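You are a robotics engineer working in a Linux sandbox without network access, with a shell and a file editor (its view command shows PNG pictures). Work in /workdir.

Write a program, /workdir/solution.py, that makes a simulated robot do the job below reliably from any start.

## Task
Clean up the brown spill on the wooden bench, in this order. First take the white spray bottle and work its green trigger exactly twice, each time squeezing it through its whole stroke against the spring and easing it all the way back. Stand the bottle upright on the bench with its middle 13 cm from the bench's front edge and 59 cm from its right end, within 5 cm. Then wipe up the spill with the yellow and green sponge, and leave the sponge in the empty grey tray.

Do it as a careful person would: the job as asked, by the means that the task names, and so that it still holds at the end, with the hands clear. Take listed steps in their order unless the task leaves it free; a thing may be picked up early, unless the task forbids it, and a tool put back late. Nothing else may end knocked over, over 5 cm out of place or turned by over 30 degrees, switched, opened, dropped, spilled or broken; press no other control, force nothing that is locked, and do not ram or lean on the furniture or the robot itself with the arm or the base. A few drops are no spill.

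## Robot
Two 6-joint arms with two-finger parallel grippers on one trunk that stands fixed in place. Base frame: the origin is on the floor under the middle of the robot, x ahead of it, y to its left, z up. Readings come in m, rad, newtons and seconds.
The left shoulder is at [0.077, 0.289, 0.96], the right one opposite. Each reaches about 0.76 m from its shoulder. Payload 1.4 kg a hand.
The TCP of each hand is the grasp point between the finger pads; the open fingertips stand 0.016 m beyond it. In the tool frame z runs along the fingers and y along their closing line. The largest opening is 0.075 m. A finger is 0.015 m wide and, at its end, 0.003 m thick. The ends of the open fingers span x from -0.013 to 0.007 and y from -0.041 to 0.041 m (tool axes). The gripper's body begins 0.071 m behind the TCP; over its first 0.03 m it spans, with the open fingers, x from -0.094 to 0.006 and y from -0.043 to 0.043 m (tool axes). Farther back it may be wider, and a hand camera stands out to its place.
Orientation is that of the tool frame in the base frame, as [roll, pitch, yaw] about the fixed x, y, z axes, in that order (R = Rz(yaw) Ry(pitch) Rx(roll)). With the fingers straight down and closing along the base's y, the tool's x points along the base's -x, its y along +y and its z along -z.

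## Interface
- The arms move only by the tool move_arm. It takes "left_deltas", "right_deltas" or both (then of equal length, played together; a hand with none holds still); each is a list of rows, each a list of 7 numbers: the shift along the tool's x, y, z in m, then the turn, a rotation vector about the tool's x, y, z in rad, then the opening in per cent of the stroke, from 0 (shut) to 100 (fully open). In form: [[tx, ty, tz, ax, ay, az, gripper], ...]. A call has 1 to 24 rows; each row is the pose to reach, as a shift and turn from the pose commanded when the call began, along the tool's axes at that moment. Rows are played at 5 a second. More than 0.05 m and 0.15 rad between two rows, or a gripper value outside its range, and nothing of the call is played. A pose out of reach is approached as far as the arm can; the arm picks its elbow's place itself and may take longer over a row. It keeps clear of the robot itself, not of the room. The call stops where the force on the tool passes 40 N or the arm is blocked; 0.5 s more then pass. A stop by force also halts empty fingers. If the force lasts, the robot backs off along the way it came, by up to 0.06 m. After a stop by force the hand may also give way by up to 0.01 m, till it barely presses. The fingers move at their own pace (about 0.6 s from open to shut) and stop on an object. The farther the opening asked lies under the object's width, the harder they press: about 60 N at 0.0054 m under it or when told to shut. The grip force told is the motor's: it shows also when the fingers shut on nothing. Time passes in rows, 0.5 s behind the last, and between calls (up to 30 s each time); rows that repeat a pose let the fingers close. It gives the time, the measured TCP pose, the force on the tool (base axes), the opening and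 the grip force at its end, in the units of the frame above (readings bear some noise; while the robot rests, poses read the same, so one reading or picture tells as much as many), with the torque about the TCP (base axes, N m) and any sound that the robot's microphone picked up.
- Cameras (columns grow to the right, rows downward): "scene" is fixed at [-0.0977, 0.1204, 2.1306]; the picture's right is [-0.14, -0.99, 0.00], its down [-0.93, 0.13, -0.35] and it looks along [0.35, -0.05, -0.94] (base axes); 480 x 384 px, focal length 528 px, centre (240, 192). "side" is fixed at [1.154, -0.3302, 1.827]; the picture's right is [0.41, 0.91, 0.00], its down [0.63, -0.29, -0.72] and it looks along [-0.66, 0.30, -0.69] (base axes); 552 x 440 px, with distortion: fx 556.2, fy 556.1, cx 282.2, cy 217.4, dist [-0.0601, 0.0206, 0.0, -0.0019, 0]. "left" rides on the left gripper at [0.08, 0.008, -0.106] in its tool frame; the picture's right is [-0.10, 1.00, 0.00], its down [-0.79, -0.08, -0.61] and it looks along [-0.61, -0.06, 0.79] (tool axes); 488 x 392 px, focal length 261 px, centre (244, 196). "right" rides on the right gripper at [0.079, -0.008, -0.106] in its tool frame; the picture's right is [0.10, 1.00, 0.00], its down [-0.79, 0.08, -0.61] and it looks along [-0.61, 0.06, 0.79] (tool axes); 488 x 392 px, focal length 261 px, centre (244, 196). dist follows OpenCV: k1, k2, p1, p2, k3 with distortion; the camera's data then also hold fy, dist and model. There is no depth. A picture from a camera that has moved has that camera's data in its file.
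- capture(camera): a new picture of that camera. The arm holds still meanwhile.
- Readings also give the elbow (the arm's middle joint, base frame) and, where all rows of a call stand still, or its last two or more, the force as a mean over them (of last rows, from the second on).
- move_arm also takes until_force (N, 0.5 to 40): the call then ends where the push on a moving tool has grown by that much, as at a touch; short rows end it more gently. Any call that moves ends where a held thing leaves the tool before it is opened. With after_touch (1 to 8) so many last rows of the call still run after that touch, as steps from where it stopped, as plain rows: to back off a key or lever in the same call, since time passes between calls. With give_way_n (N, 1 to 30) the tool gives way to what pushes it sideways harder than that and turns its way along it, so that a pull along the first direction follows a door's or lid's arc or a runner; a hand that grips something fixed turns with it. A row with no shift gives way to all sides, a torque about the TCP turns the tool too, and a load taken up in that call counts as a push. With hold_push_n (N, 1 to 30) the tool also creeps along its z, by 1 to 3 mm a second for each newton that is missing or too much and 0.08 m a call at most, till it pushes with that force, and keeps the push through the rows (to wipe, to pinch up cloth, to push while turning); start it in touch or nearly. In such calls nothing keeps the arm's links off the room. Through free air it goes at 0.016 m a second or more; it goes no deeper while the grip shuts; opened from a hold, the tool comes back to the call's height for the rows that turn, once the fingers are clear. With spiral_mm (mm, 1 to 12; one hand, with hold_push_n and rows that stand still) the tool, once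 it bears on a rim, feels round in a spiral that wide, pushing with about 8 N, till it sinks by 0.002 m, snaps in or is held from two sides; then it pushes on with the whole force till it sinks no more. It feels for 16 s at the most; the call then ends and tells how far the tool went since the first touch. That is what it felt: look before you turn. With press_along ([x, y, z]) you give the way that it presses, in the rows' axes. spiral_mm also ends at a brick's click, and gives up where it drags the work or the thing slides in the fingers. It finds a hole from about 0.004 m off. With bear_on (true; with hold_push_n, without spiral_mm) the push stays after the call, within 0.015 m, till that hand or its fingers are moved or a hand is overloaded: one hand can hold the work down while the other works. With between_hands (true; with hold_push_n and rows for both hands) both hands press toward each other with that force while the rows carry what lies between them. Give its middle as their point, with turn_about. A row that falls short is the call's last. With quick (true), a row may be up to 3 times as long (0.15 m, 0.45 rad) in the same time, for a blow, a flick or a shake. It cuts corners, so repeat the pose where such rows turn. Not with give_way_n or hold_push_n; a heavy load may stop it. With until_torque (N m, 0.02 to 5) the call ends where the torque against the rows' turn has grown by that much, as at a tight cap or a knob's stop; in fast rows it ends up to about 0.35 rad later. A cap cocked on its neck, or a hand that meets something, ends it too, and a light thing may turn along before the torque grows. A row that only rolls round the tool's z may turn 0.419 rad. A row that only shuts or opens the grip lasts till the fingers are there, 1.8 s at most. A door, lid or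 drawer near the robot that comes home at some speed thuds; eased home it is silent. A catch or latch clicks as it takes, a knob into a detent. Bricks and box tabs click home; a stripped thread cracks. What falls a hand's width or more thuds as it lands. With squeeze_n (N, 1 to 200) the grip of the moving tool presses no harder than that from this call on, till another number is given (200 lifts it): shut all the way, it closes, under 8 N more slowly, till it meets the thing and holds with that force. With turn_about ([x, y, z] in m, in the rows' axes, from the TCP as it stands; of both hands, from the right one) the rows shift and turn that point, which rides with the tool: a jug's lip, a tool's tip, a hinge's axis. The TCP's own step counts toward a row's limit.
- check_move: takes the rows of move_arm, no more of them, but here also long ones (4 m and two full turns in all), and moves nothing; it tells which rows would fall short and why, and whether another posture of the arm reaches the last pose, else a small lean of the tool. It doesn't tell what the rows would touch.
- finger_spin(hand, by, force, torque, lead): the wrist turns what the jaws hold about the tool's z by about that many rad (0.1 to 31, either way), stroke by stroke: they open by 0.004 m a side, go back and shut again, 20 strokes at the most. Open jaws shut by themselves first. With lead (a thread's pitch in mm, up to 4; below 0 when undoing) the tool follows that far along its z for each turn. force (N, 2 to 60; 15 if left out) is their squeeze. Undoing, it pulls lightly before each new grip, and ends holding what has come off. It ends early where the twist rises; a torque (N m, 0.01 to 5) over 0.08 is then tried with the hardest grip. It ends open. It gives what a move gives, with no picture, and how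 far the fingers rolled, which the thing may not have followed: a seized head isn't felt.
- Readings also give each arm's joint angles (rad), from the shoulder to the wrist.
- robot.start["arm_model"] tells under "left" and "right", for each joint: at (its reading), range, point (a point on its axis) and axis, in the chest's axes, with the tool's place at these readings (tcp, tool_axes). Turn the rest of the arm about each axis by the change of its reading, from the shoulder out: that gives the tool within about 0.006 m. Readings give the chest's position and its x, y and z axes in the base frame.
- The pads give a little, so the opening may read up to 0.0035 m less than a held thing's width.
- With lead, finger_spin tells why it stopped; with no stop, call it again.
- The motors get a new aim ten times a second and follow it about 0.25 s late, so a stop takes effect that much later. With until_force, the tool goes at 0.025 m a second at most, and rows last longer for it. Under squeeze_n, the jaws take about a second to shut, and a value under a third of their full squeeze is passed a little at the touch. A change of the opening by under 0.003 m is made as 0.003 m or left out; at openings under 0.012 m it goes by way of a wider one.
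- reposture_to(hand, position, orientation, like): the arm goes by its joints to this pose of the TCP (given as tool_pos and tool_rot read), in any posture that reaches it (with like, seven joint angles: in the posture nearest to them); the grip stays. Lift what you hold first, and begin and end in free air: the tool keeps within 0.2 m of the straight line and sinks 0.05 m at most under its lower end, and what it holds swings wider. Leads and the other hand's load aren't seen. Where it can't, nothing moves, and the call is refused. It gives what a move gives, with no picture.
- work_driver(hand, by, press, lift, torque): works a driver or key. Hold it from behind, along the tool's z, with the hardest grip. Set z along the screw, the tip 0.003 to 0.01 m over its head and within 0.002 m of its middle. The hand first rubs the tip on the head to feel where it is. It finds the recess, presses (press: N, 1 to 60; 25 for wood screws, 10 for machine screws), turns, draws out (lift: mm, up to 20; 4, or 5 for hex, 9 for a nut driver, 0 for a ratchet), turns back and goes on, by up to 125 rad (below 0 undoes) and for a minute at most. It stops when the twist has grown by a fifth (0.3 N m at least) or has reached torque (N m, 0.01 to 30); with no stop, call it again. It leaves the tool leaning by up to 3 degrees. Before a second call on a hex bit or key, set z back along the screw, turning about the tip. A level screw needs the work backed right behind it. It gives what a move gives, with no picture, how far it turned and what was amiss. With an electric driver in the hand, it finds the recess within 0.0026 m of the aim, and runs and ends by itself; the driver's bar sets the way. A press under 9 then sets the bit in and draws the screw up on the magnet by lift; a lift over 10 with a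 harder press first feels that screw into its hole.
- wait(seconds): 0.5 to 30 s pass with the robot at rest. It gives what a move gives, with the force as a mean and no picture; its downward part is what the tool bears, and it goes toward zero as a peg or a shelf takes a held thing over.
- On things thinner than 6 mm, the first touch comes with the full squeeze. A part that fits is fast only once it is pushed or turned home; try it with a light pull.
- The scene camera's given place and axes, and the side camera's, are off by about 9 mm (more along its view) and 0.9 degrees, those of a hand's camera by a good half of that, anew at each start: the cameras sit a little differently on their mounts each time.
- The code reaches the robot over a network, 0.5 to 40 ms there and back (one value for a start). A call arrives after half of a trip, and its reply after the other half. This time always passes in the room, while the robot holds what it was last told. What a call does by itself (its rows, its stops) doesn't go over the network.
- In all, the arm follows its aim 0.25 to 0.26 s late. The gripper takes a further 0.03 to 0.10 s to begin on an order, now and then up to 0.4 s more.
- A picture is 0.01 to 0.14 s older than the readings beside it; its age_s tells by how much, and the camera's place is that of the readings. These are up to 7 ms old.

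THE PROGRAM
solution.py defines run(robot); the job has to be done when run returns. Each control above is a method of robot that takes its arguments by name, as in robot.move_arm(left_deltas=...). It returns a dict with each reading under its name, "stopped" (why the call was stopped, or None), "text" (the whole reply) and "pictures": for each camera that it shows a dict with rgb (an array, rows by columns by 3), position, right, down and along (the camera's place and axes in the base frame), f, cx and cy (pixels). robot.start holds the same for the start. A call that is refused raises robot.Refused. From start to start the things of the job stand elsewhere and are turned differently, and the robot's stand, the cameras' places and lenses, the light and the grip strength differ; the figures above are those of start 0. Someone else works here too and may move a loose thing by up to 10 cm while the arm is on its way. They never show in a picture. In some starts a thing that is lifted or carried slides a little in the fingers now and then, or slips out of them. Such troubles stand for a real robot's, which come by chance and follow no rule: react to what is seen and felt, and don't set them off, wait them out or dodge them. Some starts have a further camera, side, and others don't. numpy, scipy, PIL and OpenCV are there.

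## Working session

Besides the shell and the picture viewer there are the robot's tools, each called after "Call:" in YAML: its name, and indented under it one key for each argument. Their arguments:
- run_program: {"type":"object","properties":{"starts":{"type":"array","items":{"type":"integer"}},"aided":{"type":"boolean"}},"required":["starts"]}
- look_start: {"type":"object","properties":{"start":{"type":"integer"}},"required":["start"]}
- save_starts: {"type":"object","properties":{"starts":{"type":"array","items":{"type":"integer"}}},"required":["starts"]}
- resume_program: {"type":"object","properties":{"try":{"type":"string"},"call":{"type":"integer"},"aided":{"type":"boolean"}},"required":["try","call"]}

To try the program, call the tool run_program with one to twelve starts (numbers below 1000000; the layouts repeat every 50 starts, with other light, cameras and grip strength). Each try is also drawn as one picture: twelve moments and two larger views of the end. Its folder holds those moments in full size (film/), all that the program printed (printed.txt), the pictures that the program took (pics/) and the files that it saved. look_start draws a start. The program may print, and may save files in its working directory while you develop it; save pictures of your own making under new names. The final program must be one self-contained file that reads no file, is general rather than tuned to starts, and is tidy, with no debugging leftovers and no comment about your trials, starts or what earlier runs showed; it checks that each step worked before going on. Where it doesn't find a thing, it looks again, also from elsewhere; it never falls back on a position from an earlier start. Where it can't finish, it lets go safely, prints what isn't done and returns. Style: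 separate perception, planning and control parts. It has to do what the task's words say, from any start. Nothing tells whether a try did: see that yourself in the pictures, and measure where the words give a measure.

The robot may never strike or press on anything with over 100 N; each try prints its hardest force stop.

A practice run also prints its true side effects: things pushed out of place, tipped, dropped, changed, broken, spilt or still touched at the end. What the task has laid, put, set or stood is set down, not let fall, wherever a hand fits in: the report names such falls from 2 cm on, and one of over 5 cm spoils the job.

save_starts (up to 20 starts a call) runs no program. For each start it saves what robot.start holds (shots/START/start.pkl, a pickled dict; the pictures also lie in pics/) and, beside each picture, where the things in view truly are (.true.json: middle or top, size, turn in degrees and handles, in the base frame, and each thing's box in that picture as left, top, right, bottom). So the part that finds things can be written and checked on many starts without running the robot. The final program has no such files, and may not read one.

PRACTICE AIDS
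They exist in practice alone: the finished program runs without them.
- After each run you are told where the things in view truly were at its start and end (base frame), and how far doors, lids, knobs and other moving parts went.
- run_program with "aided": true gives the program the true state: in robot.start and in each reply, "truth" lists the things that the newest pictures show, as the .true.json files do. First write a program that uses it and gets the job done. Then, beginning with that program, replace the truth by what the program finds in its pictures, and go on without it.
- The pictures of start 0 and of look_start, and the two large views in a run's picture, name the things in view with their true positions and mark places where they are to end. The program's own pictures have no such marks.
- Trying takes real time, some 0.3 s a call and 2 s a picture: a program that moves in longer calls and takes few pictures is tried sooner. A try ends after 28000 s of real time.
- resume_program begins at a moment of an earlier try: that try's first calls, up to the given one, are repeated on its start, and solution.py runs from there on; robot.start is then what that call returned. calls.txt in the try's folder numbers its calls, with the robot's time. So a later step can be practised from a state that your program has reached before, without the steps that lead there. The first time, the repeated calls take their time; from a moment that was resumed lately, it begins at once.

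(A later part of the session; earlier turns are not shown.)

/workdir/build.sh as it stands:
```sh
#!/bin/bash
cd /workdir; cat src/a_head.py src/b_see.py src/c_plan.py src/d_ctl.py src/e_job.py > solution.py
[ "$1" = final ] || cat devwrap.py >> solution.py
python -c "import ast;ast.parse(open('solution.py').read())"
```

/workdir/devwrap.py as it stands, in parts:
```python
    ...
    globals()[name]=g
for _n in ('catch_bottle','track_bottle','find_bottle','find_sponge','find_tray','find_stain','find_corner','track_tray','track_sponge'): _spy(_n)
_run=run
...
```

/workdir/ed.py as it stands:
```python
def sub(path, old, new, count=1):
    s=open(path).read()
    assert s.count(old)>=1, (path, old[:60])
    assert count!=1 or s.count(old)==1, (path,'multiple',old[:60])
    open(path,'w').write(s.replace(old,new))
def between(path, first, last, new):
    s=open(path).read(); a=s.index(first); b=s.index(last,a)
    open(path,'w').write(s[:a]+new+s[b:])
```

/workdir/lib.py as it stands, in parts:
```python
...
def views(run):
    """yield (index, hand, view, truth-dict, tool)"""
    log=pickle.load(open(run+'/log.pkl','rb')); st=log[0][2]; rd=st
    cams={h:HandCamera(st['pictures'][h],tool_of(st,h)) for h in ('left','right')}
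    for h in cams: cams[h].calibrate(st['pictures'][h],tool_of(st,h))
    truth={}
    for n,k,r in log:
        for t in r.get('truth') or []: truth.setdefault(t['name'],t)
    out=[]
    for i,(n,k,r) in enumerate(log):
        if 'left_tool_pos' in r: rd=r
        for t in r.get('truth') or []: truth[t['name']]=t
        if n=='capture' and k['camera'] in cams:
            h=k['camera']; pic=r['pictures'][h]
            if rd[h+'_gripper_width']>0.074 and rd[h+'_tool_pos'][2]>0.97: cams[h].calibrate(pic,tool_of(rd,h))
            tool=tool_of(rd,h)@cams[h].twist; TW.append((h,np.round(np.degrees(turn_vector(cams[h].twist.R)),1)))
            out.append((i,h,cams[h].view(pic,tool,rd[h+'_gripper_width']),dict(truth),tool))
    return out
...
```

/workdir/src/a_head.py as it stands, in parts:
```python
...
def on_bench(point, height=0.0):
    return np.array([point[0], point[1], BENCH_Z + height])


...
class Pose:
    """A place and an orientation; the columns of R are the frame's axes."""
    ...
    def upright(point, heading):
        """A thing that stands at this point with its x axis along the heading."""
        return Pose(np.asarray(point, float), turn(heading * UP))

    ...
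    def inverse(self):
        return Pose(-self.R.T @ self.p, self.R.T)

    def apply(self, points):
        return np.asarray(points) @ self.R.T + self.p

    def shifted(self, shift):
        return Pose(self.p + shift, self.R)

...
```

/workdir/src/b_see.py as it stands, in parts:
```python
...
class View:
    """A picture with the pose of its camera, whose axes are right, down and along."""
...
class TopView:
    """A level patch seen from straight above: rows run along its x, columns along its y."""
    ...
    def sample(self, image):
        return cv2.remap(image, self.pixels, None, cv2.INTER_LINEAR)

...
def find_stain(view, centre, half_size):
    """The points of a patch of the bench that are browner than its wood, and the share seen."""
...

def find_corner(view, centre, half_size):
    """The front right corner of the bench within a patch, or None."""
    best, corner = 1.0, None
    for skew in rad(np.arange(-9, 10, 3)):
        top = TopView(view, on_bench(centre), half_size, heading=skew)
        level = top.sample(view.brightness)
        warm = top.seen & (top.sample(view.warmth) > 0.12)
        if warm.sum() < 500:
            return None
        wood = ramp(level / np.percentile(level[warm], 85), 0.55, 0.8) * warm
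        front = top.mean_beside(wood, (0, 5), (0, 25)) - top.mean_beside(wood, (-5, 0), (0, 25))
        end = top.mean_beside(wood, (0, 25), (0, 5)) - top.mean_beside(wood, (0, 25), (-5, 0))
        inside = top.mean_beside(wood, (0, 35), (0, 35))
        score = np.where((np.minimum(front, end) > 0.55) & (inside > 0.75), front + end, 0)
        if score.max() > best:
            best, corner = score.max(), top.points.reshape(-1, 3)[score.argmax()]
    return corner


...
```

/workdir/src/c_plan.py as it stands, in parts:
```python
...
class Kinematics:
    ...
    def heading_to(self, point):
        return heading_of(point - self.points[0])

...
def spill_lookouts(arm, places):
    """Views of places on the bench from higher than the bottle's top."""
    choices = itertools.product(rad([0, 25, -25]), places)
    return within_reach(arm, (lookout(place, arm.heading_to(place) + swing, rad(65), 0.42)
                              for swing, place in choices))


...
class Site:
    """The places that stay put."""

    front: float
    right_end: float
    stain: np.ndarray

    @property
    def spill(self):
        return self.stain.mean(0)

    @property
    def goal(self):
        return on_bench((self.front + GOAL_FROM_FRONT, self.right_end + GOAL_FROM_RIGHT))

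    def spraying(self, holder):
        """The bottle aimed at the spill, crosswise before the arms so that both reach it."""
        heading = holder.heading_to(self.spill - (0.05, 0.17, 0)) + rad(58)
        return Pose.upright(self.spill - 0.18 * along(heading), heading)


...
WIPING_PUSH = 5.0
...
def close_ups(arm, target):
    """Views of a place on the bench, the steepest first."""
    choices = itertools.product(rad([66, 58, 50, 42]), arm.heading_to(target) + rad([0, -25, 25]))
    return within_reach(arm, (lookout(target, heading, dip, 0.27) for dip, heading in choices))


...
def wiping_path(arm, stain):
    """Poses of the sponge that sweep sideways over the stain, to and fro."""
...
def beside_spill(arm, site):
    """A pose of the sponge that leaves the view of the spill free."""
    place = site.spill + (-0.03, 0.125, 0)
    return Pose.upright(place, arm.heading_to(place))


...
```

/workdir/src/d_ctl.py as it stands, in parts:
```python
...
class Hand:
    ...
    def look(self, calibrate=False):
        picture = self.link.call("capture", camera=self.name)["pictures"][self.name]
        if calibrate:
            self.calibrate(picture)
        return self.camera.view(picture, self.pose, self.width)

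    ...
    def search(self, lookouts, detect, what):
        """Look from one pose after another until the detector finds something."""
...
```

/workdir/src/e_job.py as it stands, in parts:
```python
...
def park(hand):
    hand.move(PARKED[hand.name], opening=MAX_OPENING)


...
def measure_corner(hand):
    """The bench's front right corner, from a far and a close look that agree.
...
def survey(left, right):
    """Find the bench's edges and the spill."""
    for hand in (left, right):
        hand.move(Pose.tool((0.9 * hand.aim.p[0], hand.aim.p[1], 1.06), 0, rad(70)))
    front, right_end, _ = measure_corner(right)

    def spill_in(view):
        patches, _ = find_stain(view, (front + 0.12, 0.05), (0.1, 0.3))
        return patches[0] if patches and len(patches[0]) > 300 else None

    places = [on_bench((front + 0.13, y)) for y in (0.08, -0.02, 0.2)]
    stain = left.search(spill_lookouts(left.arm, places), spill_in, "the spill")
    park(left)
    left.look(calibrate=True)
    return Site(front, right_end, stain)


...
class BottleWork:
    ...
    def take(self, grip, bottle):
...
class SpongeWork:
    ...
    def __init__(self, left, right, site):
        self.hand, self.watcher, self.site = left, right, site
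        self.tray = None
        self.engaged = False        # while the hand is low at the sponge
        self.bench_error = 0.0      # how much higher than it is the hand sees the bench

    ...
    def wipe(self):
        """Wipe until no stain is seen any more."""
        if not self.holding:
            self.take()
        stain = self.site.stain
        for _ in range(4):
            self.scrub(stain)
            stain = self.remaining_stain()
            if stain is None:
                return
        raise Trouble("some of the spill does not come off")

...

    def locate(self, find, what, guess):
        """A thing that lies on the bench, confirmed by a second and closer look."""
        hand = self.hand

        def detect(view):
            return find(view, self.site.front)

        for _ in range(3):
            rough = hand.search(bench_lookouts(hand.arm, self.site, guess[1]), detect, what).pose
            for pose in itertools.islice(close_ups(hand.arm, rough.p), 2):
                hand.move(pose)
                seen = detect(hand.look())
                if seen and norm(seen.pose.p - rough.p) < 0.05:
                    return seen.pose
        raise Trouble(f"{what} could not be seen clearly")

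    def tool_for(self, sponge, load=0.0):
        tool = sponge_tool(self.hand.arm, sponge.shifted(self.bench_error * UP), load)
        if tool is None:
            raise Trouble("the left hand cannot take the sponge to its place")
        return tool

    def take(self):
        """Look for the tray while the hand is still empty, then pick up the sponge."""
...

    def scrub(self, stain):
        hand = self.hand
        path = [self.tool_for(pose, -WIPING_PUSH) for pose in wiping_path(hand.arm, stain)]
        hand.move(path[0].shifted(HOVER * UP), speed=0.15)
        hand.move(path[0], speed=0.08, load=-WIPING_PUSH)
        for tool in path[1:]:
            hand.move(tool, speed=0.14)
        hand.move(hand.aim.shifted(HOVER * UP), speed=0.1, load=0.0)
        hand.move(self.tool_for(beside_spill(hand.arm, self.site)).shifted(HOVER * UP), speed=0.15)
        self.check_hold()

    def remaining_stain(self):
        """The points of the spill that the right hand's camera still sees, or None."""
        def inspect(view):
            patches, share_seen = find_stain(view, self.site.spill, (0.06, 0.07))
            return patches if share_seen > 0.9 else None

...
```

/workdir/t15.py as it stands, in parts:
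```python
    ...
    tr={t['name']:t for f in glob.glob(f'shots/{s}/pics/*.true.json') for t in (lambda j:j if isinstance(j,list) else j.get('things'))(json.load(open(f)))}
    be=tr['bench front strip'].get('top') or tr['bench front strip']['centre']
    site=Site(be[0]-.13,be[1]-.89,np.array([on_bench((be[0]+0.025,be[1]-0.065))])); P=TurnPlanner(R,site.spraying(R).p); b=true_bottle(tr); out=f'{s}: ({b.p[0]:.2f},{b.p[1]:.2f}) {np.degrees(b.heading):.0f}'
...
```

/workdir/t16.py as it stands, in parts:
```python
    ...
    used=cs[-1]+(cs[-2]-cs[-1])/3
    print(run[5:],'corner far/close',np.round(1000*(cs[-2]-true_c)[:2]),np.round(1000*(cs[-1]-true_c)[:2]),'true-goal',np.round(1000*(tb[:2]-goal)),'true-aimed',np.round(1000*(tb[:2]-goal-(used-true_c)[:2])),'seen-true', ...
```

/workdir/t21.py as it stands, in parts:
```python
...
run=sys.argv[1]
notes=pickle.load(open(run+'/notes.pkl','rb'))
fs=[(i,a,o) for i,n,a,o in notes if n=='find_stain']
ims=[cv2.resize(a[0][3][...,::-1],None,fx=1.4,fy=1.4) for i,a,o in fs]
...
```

View /workdir/v/a.png

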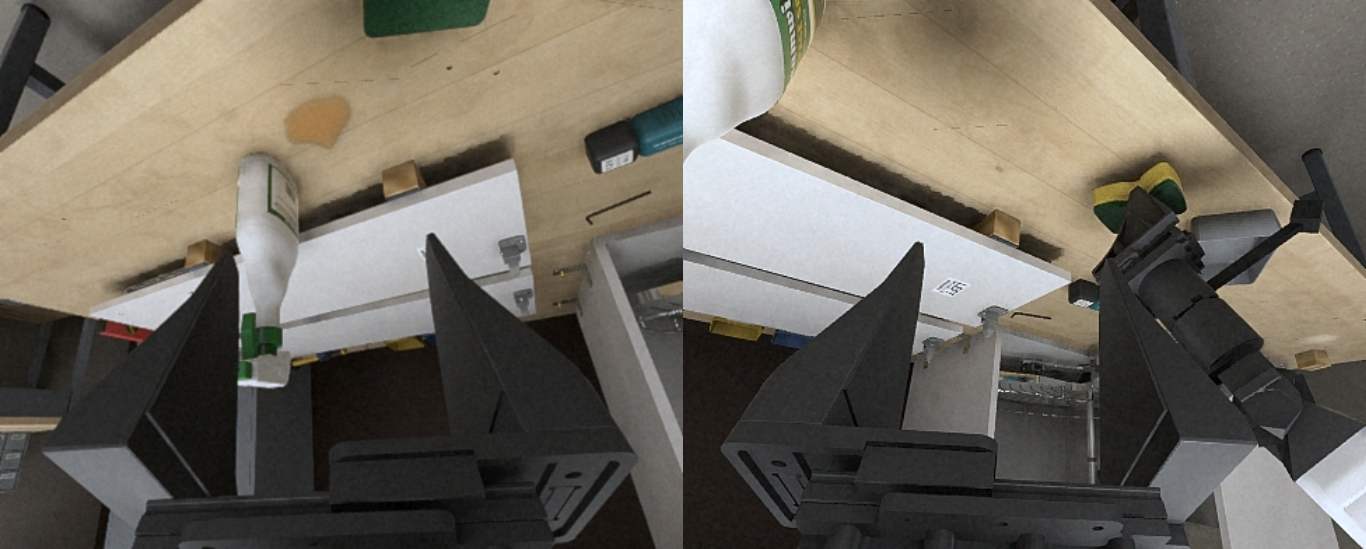

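View /workdir/runs/026_start29/film.png

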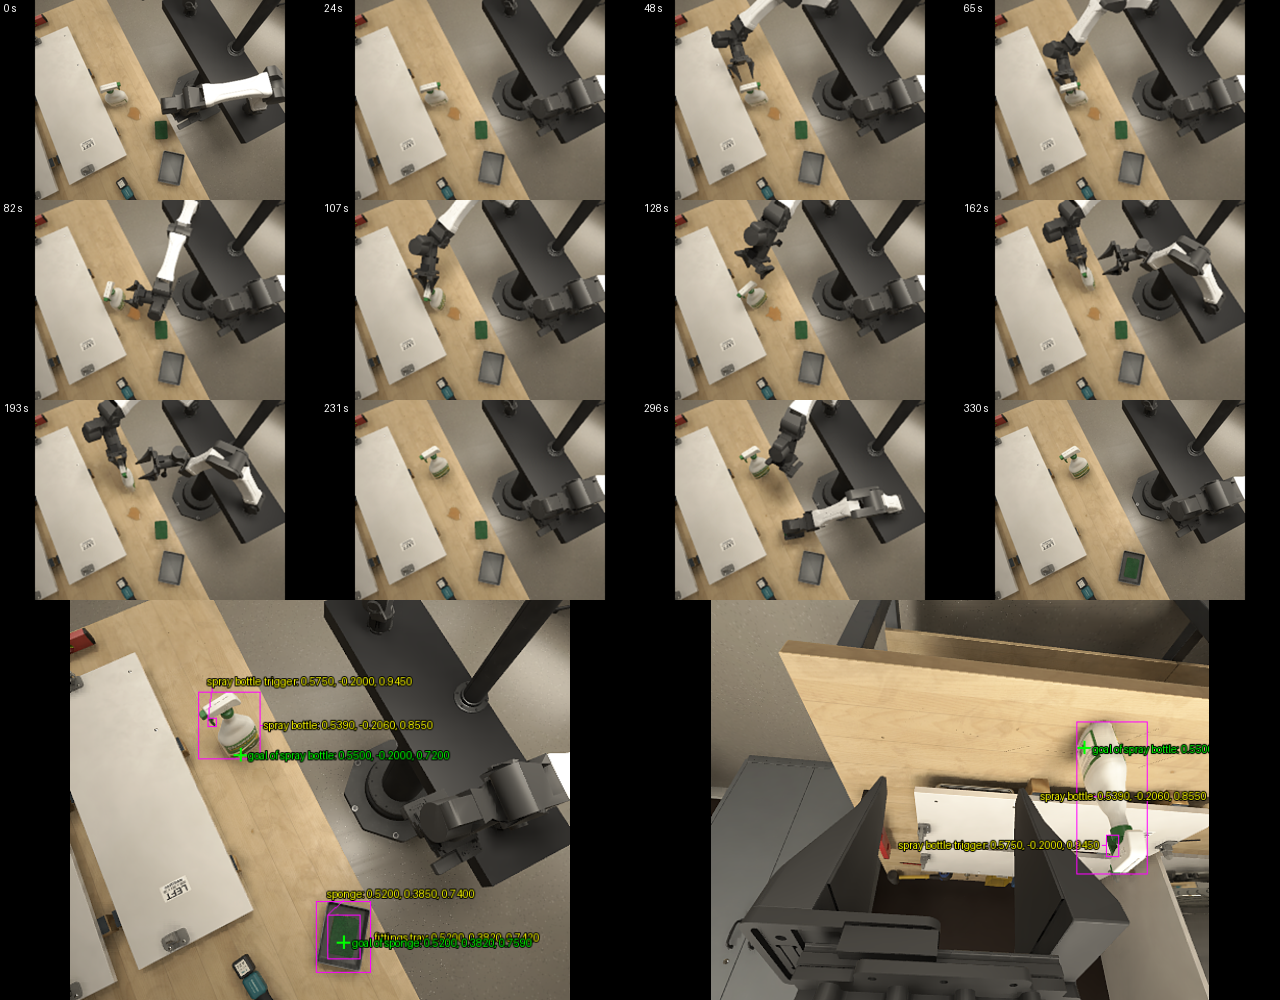

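```bash
cd /workdir && cat > t22.py <<'EOF'
from lib import *
def unview(v):
    V=View({'rgb':v[3],'f':v[5],'cx':v[6][0]+.5,'cy':v[6][1]+.5},Pose(v[1],v[2])); V.clear=v[4].astype(np.float32); return V
ims=[]
for run in sys.argv[1:]:
    try: notes=pickle.load(open(run+'/notes.pkl','rb')); log=pickle.load(open(run+'/log.pkl','rb'))
    except Exception: continue
    fs=[(i,a,o) for i,n,a,o in notes if n=='find_stain']
    if len(fs)<2 or not fs[0][2][0]: continue
    be=None
    for n,k,r in log:
        for t in r.get('truth') or []:
            if t['name']=='bench front strip': be=np.array(t.get('top') or t.get('centre'))
    c=fs[0][2][0][0].mean(0)
    i,a,o=fs[-1]
    V=unview(a[0]); T=TopView(V,c,(0.16,0.16),cell=0.002)
    im=T.sample(V.rgb)[::-1,::-1,::-1].astype(np.uint8).copy()
    cv2.rectangle(im,(80-45,80-45),(80+45,80+45),(0,0,255),1)
    p,s=find_stain(V,c,(0.09,0.09))
    print(run,'seen-true',None if be is None else np.round(1000*(c-be-(0.025,-0.065,0))[:2]),[(len(q),np.round(q.mean(0)-c,3)[:2]) for q in p],round(s,2))
    cv2.putText(im,run[5:8]+run[14:],(3,154),0,0.4,(255,0,0),1); ims.append(im)
n=8
while len(ims)%n: ims.append(ims[0]*0)
cv2.imwrite('v/a.png',np.vstack([np.hstack(ims[i:i+n]) for i in range(0,len(ims),n)]))
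EOF
python t22.py runs/02[1236]_*
```

```text
runs/021_start25 seen-true [-7. 16.] [] 1.0
runs/021_start3 seen-true [-1. 10.] [] 1.0
runs/021_start5 seen-true [10. 17.] [] 1.0
runs/021_start8 seen-true [-7. 10.] [] 1.0
runs/021_start9 seen-true [-2. 16.] [] 1.0
runs/022_start0 seen-true [ 5. -4.] [] 1.0
runs/022_start10 seen-true [-0. 13.] [] 1.0
runs/022_start12 seen-true [-4. 13.] [] 1.0
runs/022_start13 seen-true [ 12. -11.] [] 1.0
runs/022_start14 seen-true [-2.  9.] [] 1.0
runs/022_start15 seen-true [ -2. -10.] [] 1.0
runs/022_start16 seen-true [ 4. -3.] [] 1.0
runs/022_start17 seen-true [-2. 15.] [] 1.0
runs/022_start2 seen-true [-4. 13.] [] 1.0
runs/022_start6 seen-true [-2.  7.] [] 1.0
runs/022_start7 seen-true [ 0. 11.] [] 1.0
runs/023_start18 seen-true [4. 1.] [] 1.0
runs/023_start19 seen-true [-10.  26.] [] 1.0
runs/023_start21 seen-true [0. 4.] [] 1.0
runs/023_start22 seen-true [-5. 20.] [] 1.0
runs/023_start23 seen-true [10.  8.] [] 1.0
runs/023_start24 seen-true [-4. 15.] [] 1.0
runs/023_start26 seen-true [ 9. -7.] [] 1.0
runs/023_start27 seen-true [-3.  9.] [] 1.0
runs/023_start28 seen-true [-3. 10.] [] 1.0
runs/023_start6 seen-true [-1.  9.] [] 1.0
runs/026_start0 seen-true [ 5. -4.] [] 1.0
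runs/026_start11 seen-true [-8. 41.] [] 1.0
runs/026_start20 seen-true [  9. -10.] [] 1.0
runs/026_start21 seen-true [2. 3.] [] 1.0
runs/026_start25 seen-true [-8. 17.] [] 1.0
runs/026_start27 seen-true [-2.  9.] [] 1.0
runs/026_start29 seen-true [-18.  22.] [] 1.0
runs/026_start31 seen-true [-1.  5.] [] 1.0
runs/026_start33 seen-true [2. 8.] [] 1.0
runs/026_start46 seen-true [-8. 26.] [] 1.0
runs/026_start5 seen-true [10. 17.] [] 1.0
runs/026_start6 seen-true [-0.  8.] [] 1.0
```

View /workdir/v/a.png

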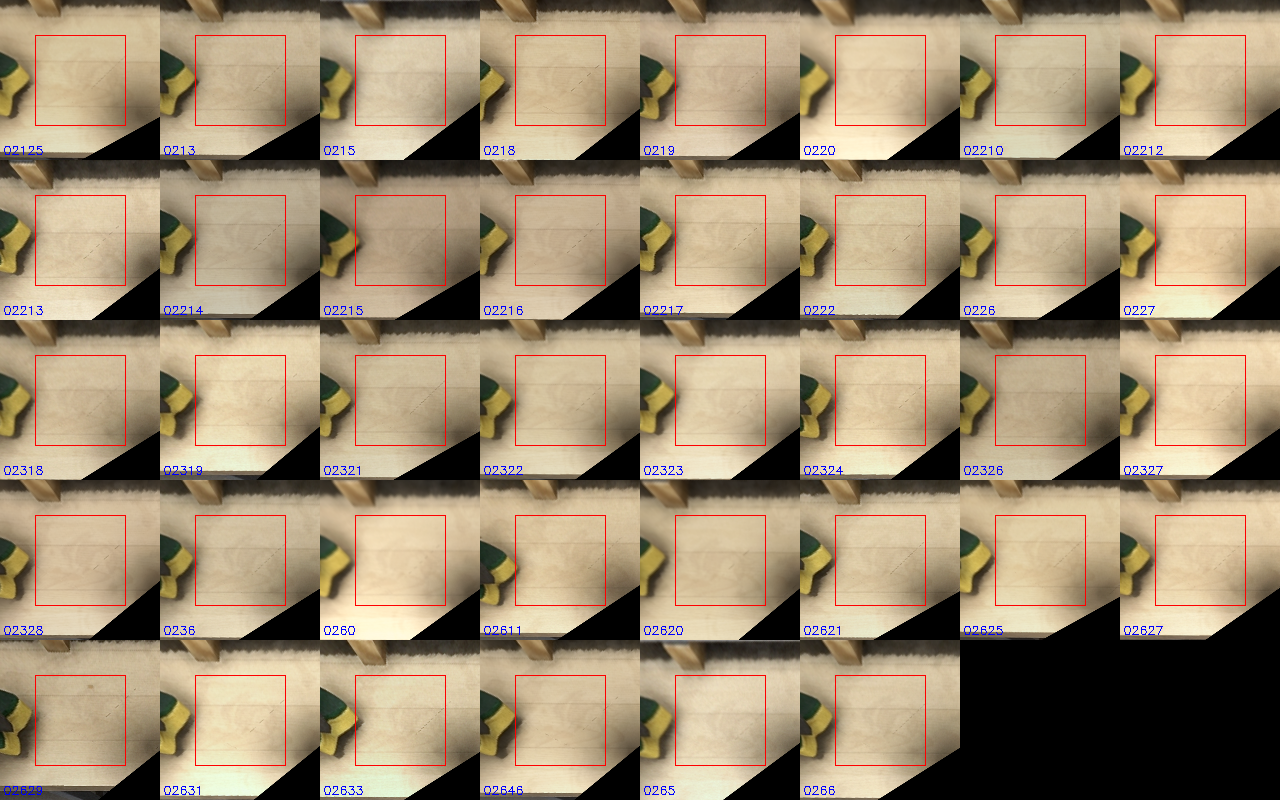

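```bash
cd /workdir && cat ed.py && python - <<'EOF'
from ed import *
between('src/c_plan.py','def wiping_path(arm, stain):','def beside_spill(arm, site):','''def wiping_path(arm, stain, remains):
    """Poses of the sponge that sweep to and fro over the stain, shifted toward its remains."""
    middle = stain.mean(0)
    frame = Pose.upright(middle, arm.heading_to(middle))
    ahead, across, _ = np.abs(frame.inverse().apply(stain)).max(0)
    ahead, across = np.clip(ahead - 0.015, 0.02, 0.028), np.clip(across + 0.03, 0.055, 0.07)
    frame = frame.shifted(np.clip(remains.mean(0) - middle, -0.015, 0.015))
    lanes = ahead * np.array([-1, -1, -1, 0, 0, 1, 1, 1, 0, -1, 0])
    return [Pose(frame.apply((x, (-1) ** i * across, 0)), frame.R) for i, x in enumerate(lanes)]


''')
EOF
sed -n '/^def wiping_path/,/^def place_in_tray/p' src/c_plan.py
```

```text
def sub(path, old, new, count=1):
    s=open(path).read()
    assert s.count(old)>=1, (path, old[:60])
    assert count!=1 or s.count(old)==1, (path,'multiple',old[:60])
    open(path,'w').write(s.replace(old,new))
def between(path, first, last, new):
    s=open(path).read(); a=s.index(first); b=s.index(last,a)
    open(path,'w').write(s[:a]+new+s[b:])
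def wiping_path(arm, stain, remains):
    """Poses of the sponge that sweep to and fro over the stain, shifted toward its remains."""
    middle = stain.mean(0)
    frame = Pose.upright(middle, arm.heading_to(middle))
    ahead, across, _ = np.abs(frame.inverse().apply(stain)).max(0)
    ahead, across = np.clip(ahead - 0.015, 0.02, 0.028), np.clip(across + 0.03, 0.055, 0.07)
    frame = frame.shifted(np.clip(remains.mean(0) - middle, -0.015, 0.015))
    lanes = ahead * np.array([-1, -1, -1, 0, 0, 1, 1, 1, 0, -1, 0])
    return [Pose(frame.apply((x, (-1) ** i * across, 0)), frame.R) for i, x in enumerate(lanes)]


def beside_spill(arm, site):
    """A pose of the sponge that leaves the view of the spill free."""
    place = site.spill + (-0.03, 0.125, 0)
    return Pose.upright(place, arm.heading_to(place))


def place_in_tray(arm, tray):
```

```bash
cd /workdir && python - <<'EOF'
from ed import *
sub('src/b_see.py','''def find_corner(view, centre, half_size):''','''def find_spill(view, centre, half_size):
    """The points of the whole spill within a patch, or None."""
    patches, _ = find_stain(view, centre, half_size)
    return patches[0] if patches and len(patches[0]) > 300 else None


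def find_corner(view, centre, half_size):''')
sub('src/e_job.py','''    front, right_end, _ = measure_corner(right)

    def spill_in(view):
        patches, _ = find_stain(view, (front + 0.12, 0.05), (0.1, 0.3))
        return patches[0] if patches and len(patches[0]) > 300 else None

    places = [on_bench((front + 0.13, y)) for y in (0.08, -0.02, 0.2)]
    stain = left.search(spill_lookouts(left.arm, places), spill_in, "the spill")
    park(left)
    left.look(calibrate=True)
    return Site(front, right_end, stain)
''','''    front, right_end, _ = measure_corner(right)
    places = [on_bench((front + 0.13, y)) for y in (0.08, -0.02, 0.2)]
    stain = left.search(spill_lookouts(left.arm, places),
                        lambda view: find_spill(view, (front + 0.12, 0.05), (0.1, 0.3)),
                        "the spill")
    park(left)
    left.look(calibrate=True)
    return Site(front, right_end, stain.mean(0))
''')
sub('src/c_plan.py','''    stain: np.ndarray

    @property
    def spill(self):
        return self.stain.mean(0)
''','''    spill: np.ndarray
''')
sub('src/e_job.py','''        self.tray = None
        self.engaged''','''        self.stain = self.tray = None
        self.engaged''')
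sub('src/e_job.py','''        if not self.holding:
            self.take()
        stain = self.site.stain
        for _ in range(4):
            self.scrub(stain)
            stain = self.remaining_stain()
            if stain is None:
                return
''','''        if self.stain is None:
            self.measure_stain()
        self.take()
        remains = self.stain
        for _ in range(4):
            self.scrub(remains)
            remains = self.remaining_stain()
            if remains is None:
                return
''')
sub('src/e_job.py','''    def locate(self, find, what, guess):
''','''    def measure_stain(self):
        """See the spill once more, from close by and with the hand that is to wipe it."""
        spill = self.site.spill
        self.stain = self.hand.search(close_ups(self.hand.arm, spill),
                                      lambda view: find_spill(view, spill, (0.08, 0.1)),
                                      "the spill")
        self.site.spill = self.stain.mean(0)

    def locate(self, find, what, guess):
''')
sub('src/e_job.py','''    def scrub(self, stain):
        hand = self.hand
        path = [self.tool_for(pose, -WIPING_PUSH) for pose in wiping_path(hand.arm, stain)]
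''','''    def scrub(self, remains):
        hand = self.hand
        path = [self.tool_for(pose, -WIPING_PUSH)
                for pose in wiping_path(hand.arm, self.stain, remains)]
''')
sub('src/e_job.py','find_stain(view, self.site.spill, (0.06, 0.07))','find_stain(view, self.site.spill, (0.075, 0.08))')
sub('devwrap.py',"'find_stain',","'find_stain',")
EOF
grep -n "site.stain\|\.stain" src/*.py; ./build.sh
```

```text
src/e_job.py:282:        self.stain = self.tray = None
src/e_job.py:292:        if self.stain is None:
src/e_job.py:295:        remains = self.stain
src/e_job.py:330:        self.stain = self.hand.search(close_ups(self.hand.arm, spill),
src/e_job.py:333:        self.site.spill = self.stain.mean(0)
src/e_job.py:384:                for pose in wiping_path(hand.arm, self.stain, remains)]
```

Call:
run_program:
  starts: [29,30,32,34,35,36,37,38,39,40,41,42]
  aided: true

```text
start 29: the program ran to its end; ended at 326 s after 166 calls; force stops 0; side effects: none; picture: runs/027_start29/film.png
truly, at the start (base frame, m): spray bottle trigger middle [0.581, -0.05, 0.945], turned to -0.0 degrees (shut 0.0, open 20.0); spray bottle middle [0.617, -0.057, 0.855], turned -12.0 degrees; bench front strip top [0.55, 0.1, 0.72], turned -90.0 degrees; sponge middle [0.482, 0.192, 0.736]; fittings tray middle [0.521, 0.382, 0.742], turned 142.0 degrees
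truly, at the end (base frame, m): spray bottle trigger middle [0.577, -0.202, 0.945], turned to -0.0 degrees (shut 0.0, open 20.0); spray bottle middle [0.541, -0.208, 0.855], turned -169.0 degrees; bench front strip top [0.55, 0.1, 0.72], turned -90.0 degrees; sponge middle [0.522, 0.386, 0.74]; fittings tray middle [0.52, 0.382, 0.742], turned 142.0 degrees
truly, parts that move: spray bottle trigger turns from 0 (shut) to 20 (open) degrees: -0 at the start, -0 to 20 on the way, -0 at the end; screwdriver reverse button slides from 0 (shut) to 3 (open) mm: -0 at the start, -0 to -0 on the way, -0 at the end; screwdriver forward button slides from 0 (shut) to 3 (open) mm: -0 at the start, -0 to -0 on the way, -0 at the end; screwdriver bit holder turns from 0 (shut) to 360 (open) degrees: 0 at the start, 0 to 0 on the way, 0 at the end
The job is done.

start 30: the program ran to its end; ended at 286 s after 146 calls; force stops 0; side effects: none; picture: runs/027_start30/film.png
truly, at the start (base frame, m): spray bottle trigger middle [0.517, -0.167, 0.945], turned to -0.0 degrees (shut 0.0, open 20.0); spray bottle middle [0.513, -0.131, 0.855], turned 96.0 degrees; bench front strip top [0.5, 0.05, 0.72], turned -90.0 degrees; sponge middle [0.415, 0.147, 0.736]; fittings tray middle [0.443, 0.378, 0.742], turned 54.0 degrees
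truly, at the end (base frame, m): spray bottle trigger middle [0.52, -0.253, 0.945], turned to -0.0 degrees (shut 0.0, open 20.0); spray bottle middle [0.483, -0.252, 0.855], turned 180.0 degrees; bench front strip top [0.5, 0.05, 0.72], turned -90.0 degrees; sponge middle [0.441, 0.38, 0.74]; fittings tray middle [0.443, 0.378, 0.742], turned 54.0 degrees
truly, parts that move: spray bottle trigger turns from 0 (shut) to 20 (open) degrees: -0 at the start, -0 to 20 on the way, -0 at the end; screwdriver reverse button slides from 0 (shut) to 3 (open) mm: -0 at the start, -0 to -0 on the way, -0 at the end; screwdriver forward button slides from 0 (shut) to 3 (open) mm: -0 at the start, -0 to -0 on the way, -0 at the end; screwdriver bit holder turns from 0 (shut) to 360 (open) degrees: 0 at the start, 0 to 0 on the way, 0 at the end
The job is done.

start 32: the program ran to its end; ended at 317 s after 163 calls; force stops 0; side effects: none; picture: runs/027_start32/film.png
truly, at the start (base frame, m): spray bottle trigger middle [0.456, -0.186, 0.945], turned to -0.0 degrees (shut 0.0, open 20.0); spray bottle middle [0.492, -0.184, 0.855], turned 3.0 degrees; bench front strip top [0.45, 0.0, 0.72], turned -90.0 degrees; sponge middle [0.512, 0.09, 0.736]; fittings tray middle [0.419, 0.304, 0.742], turned 158.0 degrees; screwdriver battery middle [0.671, 0.26, 0.741], turned 8.0 degrees
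truly, at the end (base frame, m): spray bottle trigger middle [0.471, -0.311, 0.945], turned to -0.0 degrees (shut 0.0, open 20.0); spray bottle middle [0.437, -0.299, 0.855], turned 160.0 degrees; bench front strip top [0.45, 0.0, 0.72], turned -90.0 degrees; sponge middle [0.417, 0.31, 0.74]; fittings tray middle [0.419, 0.304, 0.742], turned 158.0 degrees
truly, parts that move: spray bottle trigger turns from 0 (shut) to 20 (open) degrees: -0 at the start, -0 to 20 on the way, -0 at the end; screwdriver reverse button slides from 0 (shut) to 3 (open) mm: -0 at the start, -0 to -0 on the way, -0 at the end; screwdriver forward button slides from 0 (shut) to 3 (open) mm: -0 at the start, -0 to -0 on the way, -0 at the end; screwdriver bit holder turns from 0 (shut) to 360 (open) degrees: 0 at the start, 0 to 0 on the way, 0 at the end
The job is done.

start 34: the program ran to its end; ended at 271 s after 147 calls; force stops 0; side effects: none; picture: runs/027_start34/film.png
truly, at the start (base frame, m): spray bottle trigger middle [0.529, -0.148, 0.945], turned to -0.0 degrees (shut 0.0, open 20.0); spray bottle middle [0.558, -0.171, 0.855], turned -38.0 degrees; bench front strip top [0.5, 0.05, 0.72], turned -90.0 degrees; sponge middle [0.459, 0.137, 0.736]; fittings tray middle [0.454, 0.331, 0.742], turned -73.0 degrees
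truly, at the end (base frame, m): spray bottle trigger middle [0.526, -0.244, 0.945], turned to -0.0 degrees (shut 0.0, open 20.0); spray bottle middle [0.49, -0.25, 0.855], turned -170.0 degrees; bench front strip top [0.5, 0.05, 0.72], turned -90.0 degrees; sponge middle [0.464, 0.334, 0.74]; fittings tray middle [0.454, 0.331, 0.742], turned -73.0 degrees
truly, parts that move: spray bottle trigger turns from 0 (shut) to 20 (open) degrees: -0 at the start, -0 to 20 on the way, -0 at the end; screwdriver reverse button slides from 0 (shut) to 3 (open) mm: -0 at the start, -0 to -0 on the way, -0 at the end; screwdriver forward button slides from 0 (shut) to 3 (open) mm: -0 at the start, -0 to -0 on the way, -0 at the end; screwdriver bit holder turns from 0 (shut) to 360 (open) degrees: 0 at the start, 0 to 0 on the way, 0 at the end
The job is done.

start 35: the program ran to its end; ended at 300 s after 154 calls; force stops 0; side effects: none; picture: runs/027_start35/film.png
truly, at the start (base frame, m): spray bottle trigger middle [0.431, -0.124, 0.945], turned to -0.0 degrees (shut 0.0, open 20.0); spray bottle middle [0.463, -0.143, 0.855], turned -31.0 degrees; bench front strip top [0.5, 0.05, 0.72], turned -90.0 degrees; sponge middle [0.427, 0.169, 0.736]; fittings tray middle [0.57, 0.413, 0.742], turned 15.0 degrees
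truly, at the end (base frame, m): spray bottle trigger middle [0.519, -0.267, 0.945], turned to -0.0 degrees (shut 0.0, open 20.0); spray bottle middle [0.483, -0.261, 0.855], turned 170.0 degrees; bench front strip top [0.5, 0.05, 0.72], turned -90.0 degrees; sponge middle [0.581, 0.416, 0.74]; fittings tray middle [0.579, 0.416, 0.742], turned 15.0 degrees; screwdriver forward button middle [0.704, 0.43, 0.763], slid to -0.0 (shut 0.0, open 0.003); screwdriver reverse button middle [0.707, 0.408, 0.763], slid to -0.0 (shut 0.0, open 0.003); screwdriver bit holder middle [0.697, 0.48, 0.741], turned to 0.0 degrees (shut 0.0, open 360.0); cordless screwdriver middle [0.711, 0.386, 0.741], turned 8.0 degrees; screwdriver battery middle [0.721, 0.31, 0.741], turned 8.0 degrees; hex key middle [0.94, 0.33, 0.722], turned -70.0 degrees
truly, parts that move: spray bottle trigger turns from 0 (shut) to 20 (open) degrees: -0 at the start, -0 to 20 on the way, -0 at the end; screwdriver reverse button slides from 0 (shut) to 3 (open) mm: -0 at the start, -0 to -0 on the way, -0 at the end; screwdriver forward button slides from 0 (shut) to 3 (open) mm: -0 at the start, -0 to -0 on the way, -0 at the end; screwdriver bit holder turns from 0 (shut) to 360 (open) degrees: 0 at the start, 0 to 0 on the way, 0 at the end
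Giving up: the sponge could not be seen clearly. Not done: leaving the sponge in the tray.

start 36: the program ran to its end; ended at 242 s after 127 calls; force stops 0; side effects: none; picture: runs/027_start36/film.png
truly, at the start (base frame, m): spray bottle trigger middle [0.545, -0.195, 0.945], turned to -0.0 degrees (shut 0.0, open 20.0); spray bottle middle [0.508, -0.201, 0.855], turned -171.0 degrees; bench front strip top [0.5, 0.0, 0.72], turned -90.0 degrees; sponge middle [0.458, 0.097, 0.736]; fittings tray middle [0.512, 0.261, 0.742], turned 167.0 degrees
truly, at the end (base frame, m): spray bottle trigger middle [0.523, -0.323, 0.945], turned to -0.0 degrees (shut 0.0, open 20.0); spray bottle middle [0.489, -0.311, 0.855], turned 160.0 degrees; bench front strip top [0.5, 0.0, 0.72], turned -90.0 degrees; sponge middle [0.514, 0.259, 0.74]; fittings tray middle [0.514, 0.26, 0.742], turned 167.0 degrees
truly, parts that move: spray bottle trigger turns from 0 (shut) to 20 (open) degrees: -0 at the start, -0 to 20 on the way, -0 at the end; screwdriver reverse button slides from 0 (shut) to 3 (open) mm: -0 at the start, -0 to -0 on the way, -0 at the end; screwdriver forward button slides from 0 (shut) to 3 (open) mm: -0 at the start, -0 to -0 on the way, -0 at the end; screwdriver bit holder turns from 0 (shut) to 360 (open) degrees: 0 at the start, 0 to 0 on the way, 0 at the end
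The job is done.

start 37: the program ran to its end; ended at 286 s after 143 calls; force stops 0; side effects: none; picture: runs/027_start37/film.png
truly, at the start (base frame, m): spray bottle trigger middle [0.442, -0.129, 0.945], turned to -0.0 degrees (shut 0.0, open 20.0); spray bottle middle [0.467, -0.102, 0.855], turned 47.0 degrees; bench front strip top [0.5, 0.1, 0.72], turned -90.0 degrees; sponge middle [0.499, 0.195, 0.736]; fittings tray middle [0.545, 0.397, 0.742], turned 35.0 degrees; screwdriver battery middle [0.721, 0.36, 0.741], turned 8.0 degrees
truly, at the end (base frame, m): spray bottle trigger middle [0.524, -0.2, 0.945], turned to -0.0 degrees (shut 0.0, open 20.0); spray bottle middle [0.488, -0.206, 0.855], turned -170.0 degrees; bench front strip top [0.5, 0.1, 0.72], turned -90.0 degrees; sponge middle [0.547, 0.389, 0.74]; fittings tray middle [0.545, 0.397, 0.742], turned 35.0 degrees
truly, parts that move: spray bottle trigger turns from 0 (shut) to 20 (open) degrees: -0 at the start, -0 to 20 on the way, -0 at the end; screwdriver reverse button slides from 0 (shut) to 3 (open) mm: -0 at the start, -0 to -0 on the way, -0 at the end; screwdriver forward button slides from 0 (shut) to 3 (open) mm: -0 at the start, -0 to -0 on the way, -0 at the end; screwdriver bit holder turns from 0 (shut) to 360 (open) degrees: 0 at the start, 0 to 0 on the way, 0 at the end
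The job is done.

start 38: the program ran to its end; ended at 278 s after 148 calls; force stops 0; side effects: none; picture: runs/027_start38/film.png
truly, at the start (base frame, m): spray bottle trigger middle [0.545, -0.235, 0.945], turned to -0.0 degrees (shut 0.0, open 20.0); spray bottle middle [0.532, -0.2, 0.855], turned 111.0 degrees; bench front strip top [0.45, 0.05, 0.72], turned -90.0 degrees; sponge middle [0.449, 0.151, 0.736]; fittings tray middle [0.42, 0.286, 0.742], turned -90.0 degrees
truly, at the end (base frame, m): spray bottle trigger middle [0.473, -0.265, 0.945], turned to -0.0 degrees (shut 0.0, open 20.0); spray bottle middle [0.438, -0.253, 0.855], turned 161.0 degrees; bench front strip top [0.45, 0.05, 0.72], turned -90.0 degrees; sponge middle [0.423, 0.288, 0.74]; fittings tray middle [0.42, 0.286, 0.742], turned -90.0 degrees
truly, parts that move: spray bottle trigger turns from 0 (shut) to 20 (open) degrees: -0 at the start, -0 to 20 on the way, -0 at the end; screwdriver reverse button slides from 0 (shut) to 3 (open) mm: -0 at the start, -0 to -0 on the way, -0 at the end; screwdriver forward button slides from 0 (shut) to 3 (open) mm: -0 at the start, -0 to -0 on the way, -0 at the end; screwdriver bit holder turns from 0 (shut) to 360 (open) degrees: 0 at the start, 0 to 0 on the way, 0 at the end
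The job is done.

start 39: the program ran to its end; ended at 284 s after 143 calls; force stops 0; side effects: none; picture: runs/027_start39/film.png
truly, at the start (base frame, m): spray bottle trigger middle [0.436, -0.122, 0.945], turned to -0.0 degrees (shut 0.0, open 20.0); spray bottle middle [0.458, -0.151, 0.855], turned -52.0 degrees; bench front strip top [0.5, 0.05, 0.72], turned -90.0 degrees; sponge middle [0.483, 0.123, 0.736]; fittings tray middle [0.553, 0.294, 0.742], turned 7.0 degrees
truly, at the end (base frame, m): spray bottle trigger middle [0.537, -0.257, 0.945], turned to -0.0 degrees (shut 0.0, open 20.0); spray bottle middle [0.5, -0.257, 0.855], turned -180.0 degrees; bench front strip top [0.5, 0.05, 0.72], turned -90.0 degrees; sponge middle [0.564, 0.295, 0.74]; fittings tray middle [0.562, 0.294, 0.742], turned 7.0 degrees
truly, parts that move: spray bottle trigger turns from 0 (shut) to 20 (open) degrees: -0 at the start, -0 to 20 on the way, -0 at the end; screwdriver reverse button slides from 0 (shut) to 3 (open) mm: -0 at the start, -0 to -0 on the way, -0 at the end; screwdriver forward button slides from 0 (shut) to 3 (open) mm: -0 at the start, -0 to -0 on the way, -0 at the end; screwdriver bit holder turns from 0 (shut) to 360 (open) degrees: 0 at the start, 0 to 0 on the way, 0 at the end
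The job is done.

start 40: the program ran to its end; ended at 308 s after 165 calls; force stops 0; side effects: none; picture: runs/027_start40/film.png
truly, at the start (base frame, m): spray bottle trigger middle [0.495, -0.19, 0.945], turned to -0.0 degrees (shut 0.0, open 20.0); spray bottle middle [0.508, -0.155, 0.855], turned 69.0 degrees; bench front strip top [0.5, 0.05, 0.72], turned -90.0 degrees; sponge middle [0.417, 0.137, 0.736]; fittings tray middle [0.493, 0.325, 0.742], turned 173.0 degrees
truly, at the end (base frame, m): spray bottle trigger middle [0.518, -0.257, 0.945], turned to -0.0 degrees (shut 0.0, open 20.0); spray bottle middle [0.482, -0.251, 0.855], turned 171.0 degrees; bench front strip top [0.5, 0.05, 0.72], turned -90.0 degrees; sponge middle [0.511, 0.326, 0.759]; fittings tray middle [0.505, 0.324, 0.742], turned 173.0 degrees; screwdriver reverse button middle [0.707, 0.408, 0.763], slid to -0.0 (shut 0.0, open 0.003); screwdriver forward button middle [0.704, 0.43, 0.763], slid to -0.0 (shut 0.0, open 0.003); cordless screwdriver middle [0.711, 0.386, 0.741], turned 8.0 degrees; screwdriver bit holder middle [0.697, 0.48, 0.741], turned to 0.0 degrees (shut 0.0, open 360.0); screwdriver battery middle [0.721, 0.31, 0.741], turned 8.0 degrees
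truly, parts that move: spray bottle trigger turns from 0 (shut) to 20 (open) degrees: -0 at the start, -0 to 20 on the way, -0 at the end; screwdriver reverse button slides from 0 (shut) to 3 (open) mm: -0 at the start, -0 to -0 on the way, -0 at the end; screwdriver forward button slides from 0 (shut) to 3 (open) mm: -0 at the start, -0 to -0 on the way, -0 at the end; screwdriver bit holder turns from 0 (shut) to 360 (open) degrees: 0 at the start, 0 to 0 on the way, 0 at the end
Giving up: the sponge was not found. Not done: leaving the sponge in the tray.

start 41: the program ran to its end; ended at 248 s after 124 calls; force stops 0; side effects: none; picture: runs/027_start41/film.png
truly, at the start (base frame, m): spray bottle trigger middle [0.444, -0.104, 0.945], turned to -0.0 degrees (shut 0.0, open 20.0); spray bottle middle [0.412, -0.086, 0.855], turned 151.0 degrees; bench front strip top [0.45, 0.1, 0.72], turned -90.0 degrees; sponge middle [0.398, 0.223, 0.736]; fittings tray middle [0.46, 0.384, 0.742], turned -166.0 degrees; screwdriver battery middle [0.671, 0.36, 0.741], turned 8.0 degrees
truly, at the end (base frame, m): spray bottle trigger middle [0.466, -0.2, 0.945], turned to -0.0 degrees (shut 0.0, open 20.0); spray bottle middle [0.429, -0.2, 0.855], turned -180.0 degrees; bench front strip top [0.45, 0.1, 0.72], turned -90.0 degrees; sponge middle [0.464, 0.385, 0.74]; fittings tray middle [0.463, 0.385, 0.742], turned -166.0 degrees
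truly, parts that move: spray bottle trigger turns from 0 (shut) to 20 (open) degrees: -0 at the start, -0 to 20 on the way, -0 at the end; screwdriver reverse button slides from 0 (shut) to 3 (open) mm: -0 at the start, -0 to -0 on the way, -0 at the end; screwdriver forward button slides from 0 (shut) to 3 (open) mm: -0 at the start, -0 to -0 on the way, -0 at the end; screwdriver bit holder turns from 0 (shut) to 360 (open) degrees: 0 at the start, 0 to 0 on the way, 0 at the end
The job is done.

start 42: the program ran to its end; ended at 336 s after 168 calls; force stops 0; side effects: none; picture: runs/027_start42/film.png
truly, at the start (base frame, m): spray bottle trigger middle [0.503, -0.18, 0.945], turned to -0.0 degrees (shut 0.0, open 20.0); spray bottle middle [0.536, -0.164, 0.855], turned 25.0 degrees; bench front strip top [0.5, 0.05, 0.72], turned -90.0 degrees; sponge middle [0.587, 0.143, 0.736]; fittings tray middle [0.505, 0.429, 0.742], turned -180.0 degrees
truly, at the end (base frame, m): spray bottle trigger middle [0.528, -0.267, 0.945], turned to -0.0 degrees (shut 0.0, open 20.0); spray bottle middle [0.492, -0.261, 0.855], turned 170.0 degrees; bench front strip top [0.5, 0.05, 0.72], turned -90.0 degrees; sponge middle [0.501, 0.432, 0.74]; fittings tray middle [0.504, 0.429, 0.742], turned 180.0 degrees
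truly, parts that move: spray bottle trigger turns from 0 (shut) to 20 (open) degrees: -0 at the start, -0 to 20 on the way, -0 at the end; screwdriver reverse button slides from 0 (shut) to 3 (open) mm: -0 at the start, -0 to -0 on the way, -0 at the end; screwdriver forward button slides from 0 (shut) to 3 (open) mm: -0 at the start, -0 to -0 on the way, -0 at the end; screwdriver bit holder turns from 0 (shut) to 360 (open) degrees: 0 at the start, 0 to 0 on the way, 0 at the end
The job is done.
```

```bash
cd /workdir && cat nv.py; tail -25 runs/027_start40/calls.txt | cut -c1-150; cat t20.py
```

```text
"""nv.py run out ncols scale [from [to]] : montage of the program's looks with the fits drawn in"""
from lib import *
import json
run,out,n,sc=sys.argv[1],sys.argv[2],int(sys.argv[3]),float(sys.argv[4])
lo=int(sys.argv[5]) if len(sys.argv)>5 else 0; hi=int(sys.argv[6]) if len(sys.argv)>6 else 10**6
def unview(v):
    V=View({'rgb':v[3],'f':v[5],'cx':v[6][0]+.5,'cy':v[6][1]+.5},Pose(v[1],v[2])); V.clear=v[4].astype(np.float32); return V
notes=pickle.load(open(run+'/notes.pkl','rb')); log=pickle.load(open(run+'/log.pkl','rb'))
ims=[]
for i,name,a,o in notes:
    if not lo<=i<=hi: continue
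    V=unview(a[0]); img=V.rgb[...,::-1].astype(np.uint8).copy(); txt=f'{i} {name}'
    t={x['name']:x for x in log[i][2].get('truth') or []}
    if isinstance(o,tuple) and o[0]=='Sighting':
        P=Pose(o[1],o[2]); sh={'find_sponge':SPONGE,'track_sponge':SPONGE,'find_tray':TRAY,'track_tray':TRAY}.get(name,BOTTLE); overlay(V,sh,P,img)
        txt+=f' o={o[3]:.2f} e={o[4]*1e4:.1f}'
        s=f'{i} {name} {np.round(P.apply(sh.centre),3)} h={np.degrees(P.heading):.0f} lean={np.degrees(P.lean):.1f} o={o[3]:.2f} e={o[4]*1e4:.1f}'
        if sh is BOTTLE and 'spray bottle trigger' in t:
            s+=f' pivot err {np.round(1000*(P.apply((0.0362,0,0.248))-t["spray bottle trigger"]["pivot"]))}'
            if 'spray bottle' in t: s+=f' dh={np.degrees(wrap(P.heading-rad(t["spray bottle"]["yaw"]+180))):.0f} tilt={t["spray bottle"]["tilt"]}'
        if sh is SPONGE and 'sponge' in t: s+=f' err {np.round(1000*(P.apply(sh.centre)-t["sponge"]["centre"]))}'
        if sh is TRAY and 'fittings tray' in t: s+=f' err {np.round(1000*(P.apply(sh.centre)-t["fittings tray"]["centre"]))}'
        print(s)
    elif name=='find_corner' and o is not None:
        cv2.circle(img,tuple(V.project(o).astype(int)),5,(0,0,255),1); print(i,name,o)
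    elif name=='find_stain':
        for p in o[0]:
            for q in V.project(p)[::3].astype(int): cv2.circle(img,tuple(q),0,(255,0,255),-1)
        print(i,name,[(len(p),np.round(p.mean(0)[:2],3)) for p in o[0]][:4],round(o[1],2))
    else: print(i,name,o); txt+=' NONE'
    img=cv2.resize(img,None,fx=sc,fy=sc,interpolation=cv2.INTER_AREA if sc<1 else cv2.INTER_CUBIC); cv2.putText(img,txt,(5,img.shape[0]-8),0,0.55,(0,255,255),2); ims.append(img)
H=max(i.shape[0] for i in ims); W=max(i.shape[1] for i in ims); ims=[cv2.copyMakeBorder(i,0,H-i.shape[0],0,W-i.shape[1],0) for i in ims]
while len(ims)%n: ims.append(ims[0]*0)
cv2.imwrite(out,np.vstack([np.hstack(ims[i:i+n]) for i in range(0,len(ims),n)]))
141 267.8 s move_arm
142 270.1 s move_arm
143 271.0 s move_arm
144 275.0 s move_arm
145 276.5 s wait
146 278.5 s move_arm
147 279.8 s move_arm
148 282.1 s move_arm
149 282.1 s capture
150 284.6 s move_arm
151 284.6 s capture
152 288.4 s move_arm
153 288.4 s capture
154 291.2 s move_arm
155 291.3 s capture
156 293.8 s move_arm
157 293.8 s capture
158 297.7 s move_arm
159 297.7 s capture
160 301.4 s move_arm
161 301.4 s capture
162 303.9 s move_arm
163 303.9 s capture
164 307.8 s move_arm
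165 307.8 s capture
from lib import *
run=sys.argv[1]; lo,hi=int(sys.argv[2]),int(sys.argv[3])
log=pickle.load(open(run+'/log.pkl','rb'))
for i,(n,k,r) in enumerate(log):
    if not lo<=i<=hi or 'left_tool_pos' not in r or 'left_deltas' not in k: continue
    t={x['name']:x for x in r.get('truth') or []}; T=tool_of(r,'left')
    s=f"{i} n{len(k['left_deltas'])} {T.p} h{np.degrees(heading_of(T.R[:,2])):.0f} w={r['left_gripper_width']} ff={r['left_finger_force']:.1f}"
    if 'sponge' in t:
        c=np.array(t['sponge']['corners']); S=true_sponge(t); F=Pose.upright(T.p,heading_of(T.R[:,2]))
        s+=f" sponge in hand {np.round(1000*F.inverse().apply(t['sponge']['centre']))} dh={np.degrees(wrap(S.heading-F.heading,np.pi)):.0f} cz={np.round(1000*(c[:,2]-0.72))}"
    if 'fittings tray' in t: s+=f" tray {t['fittings tray']['centre'][:2]} dh={np.degrees(wrap(true_tray(t).heading-heading_of(T.R[:,2]),np.pi)):.0f}"
    print(s)
```

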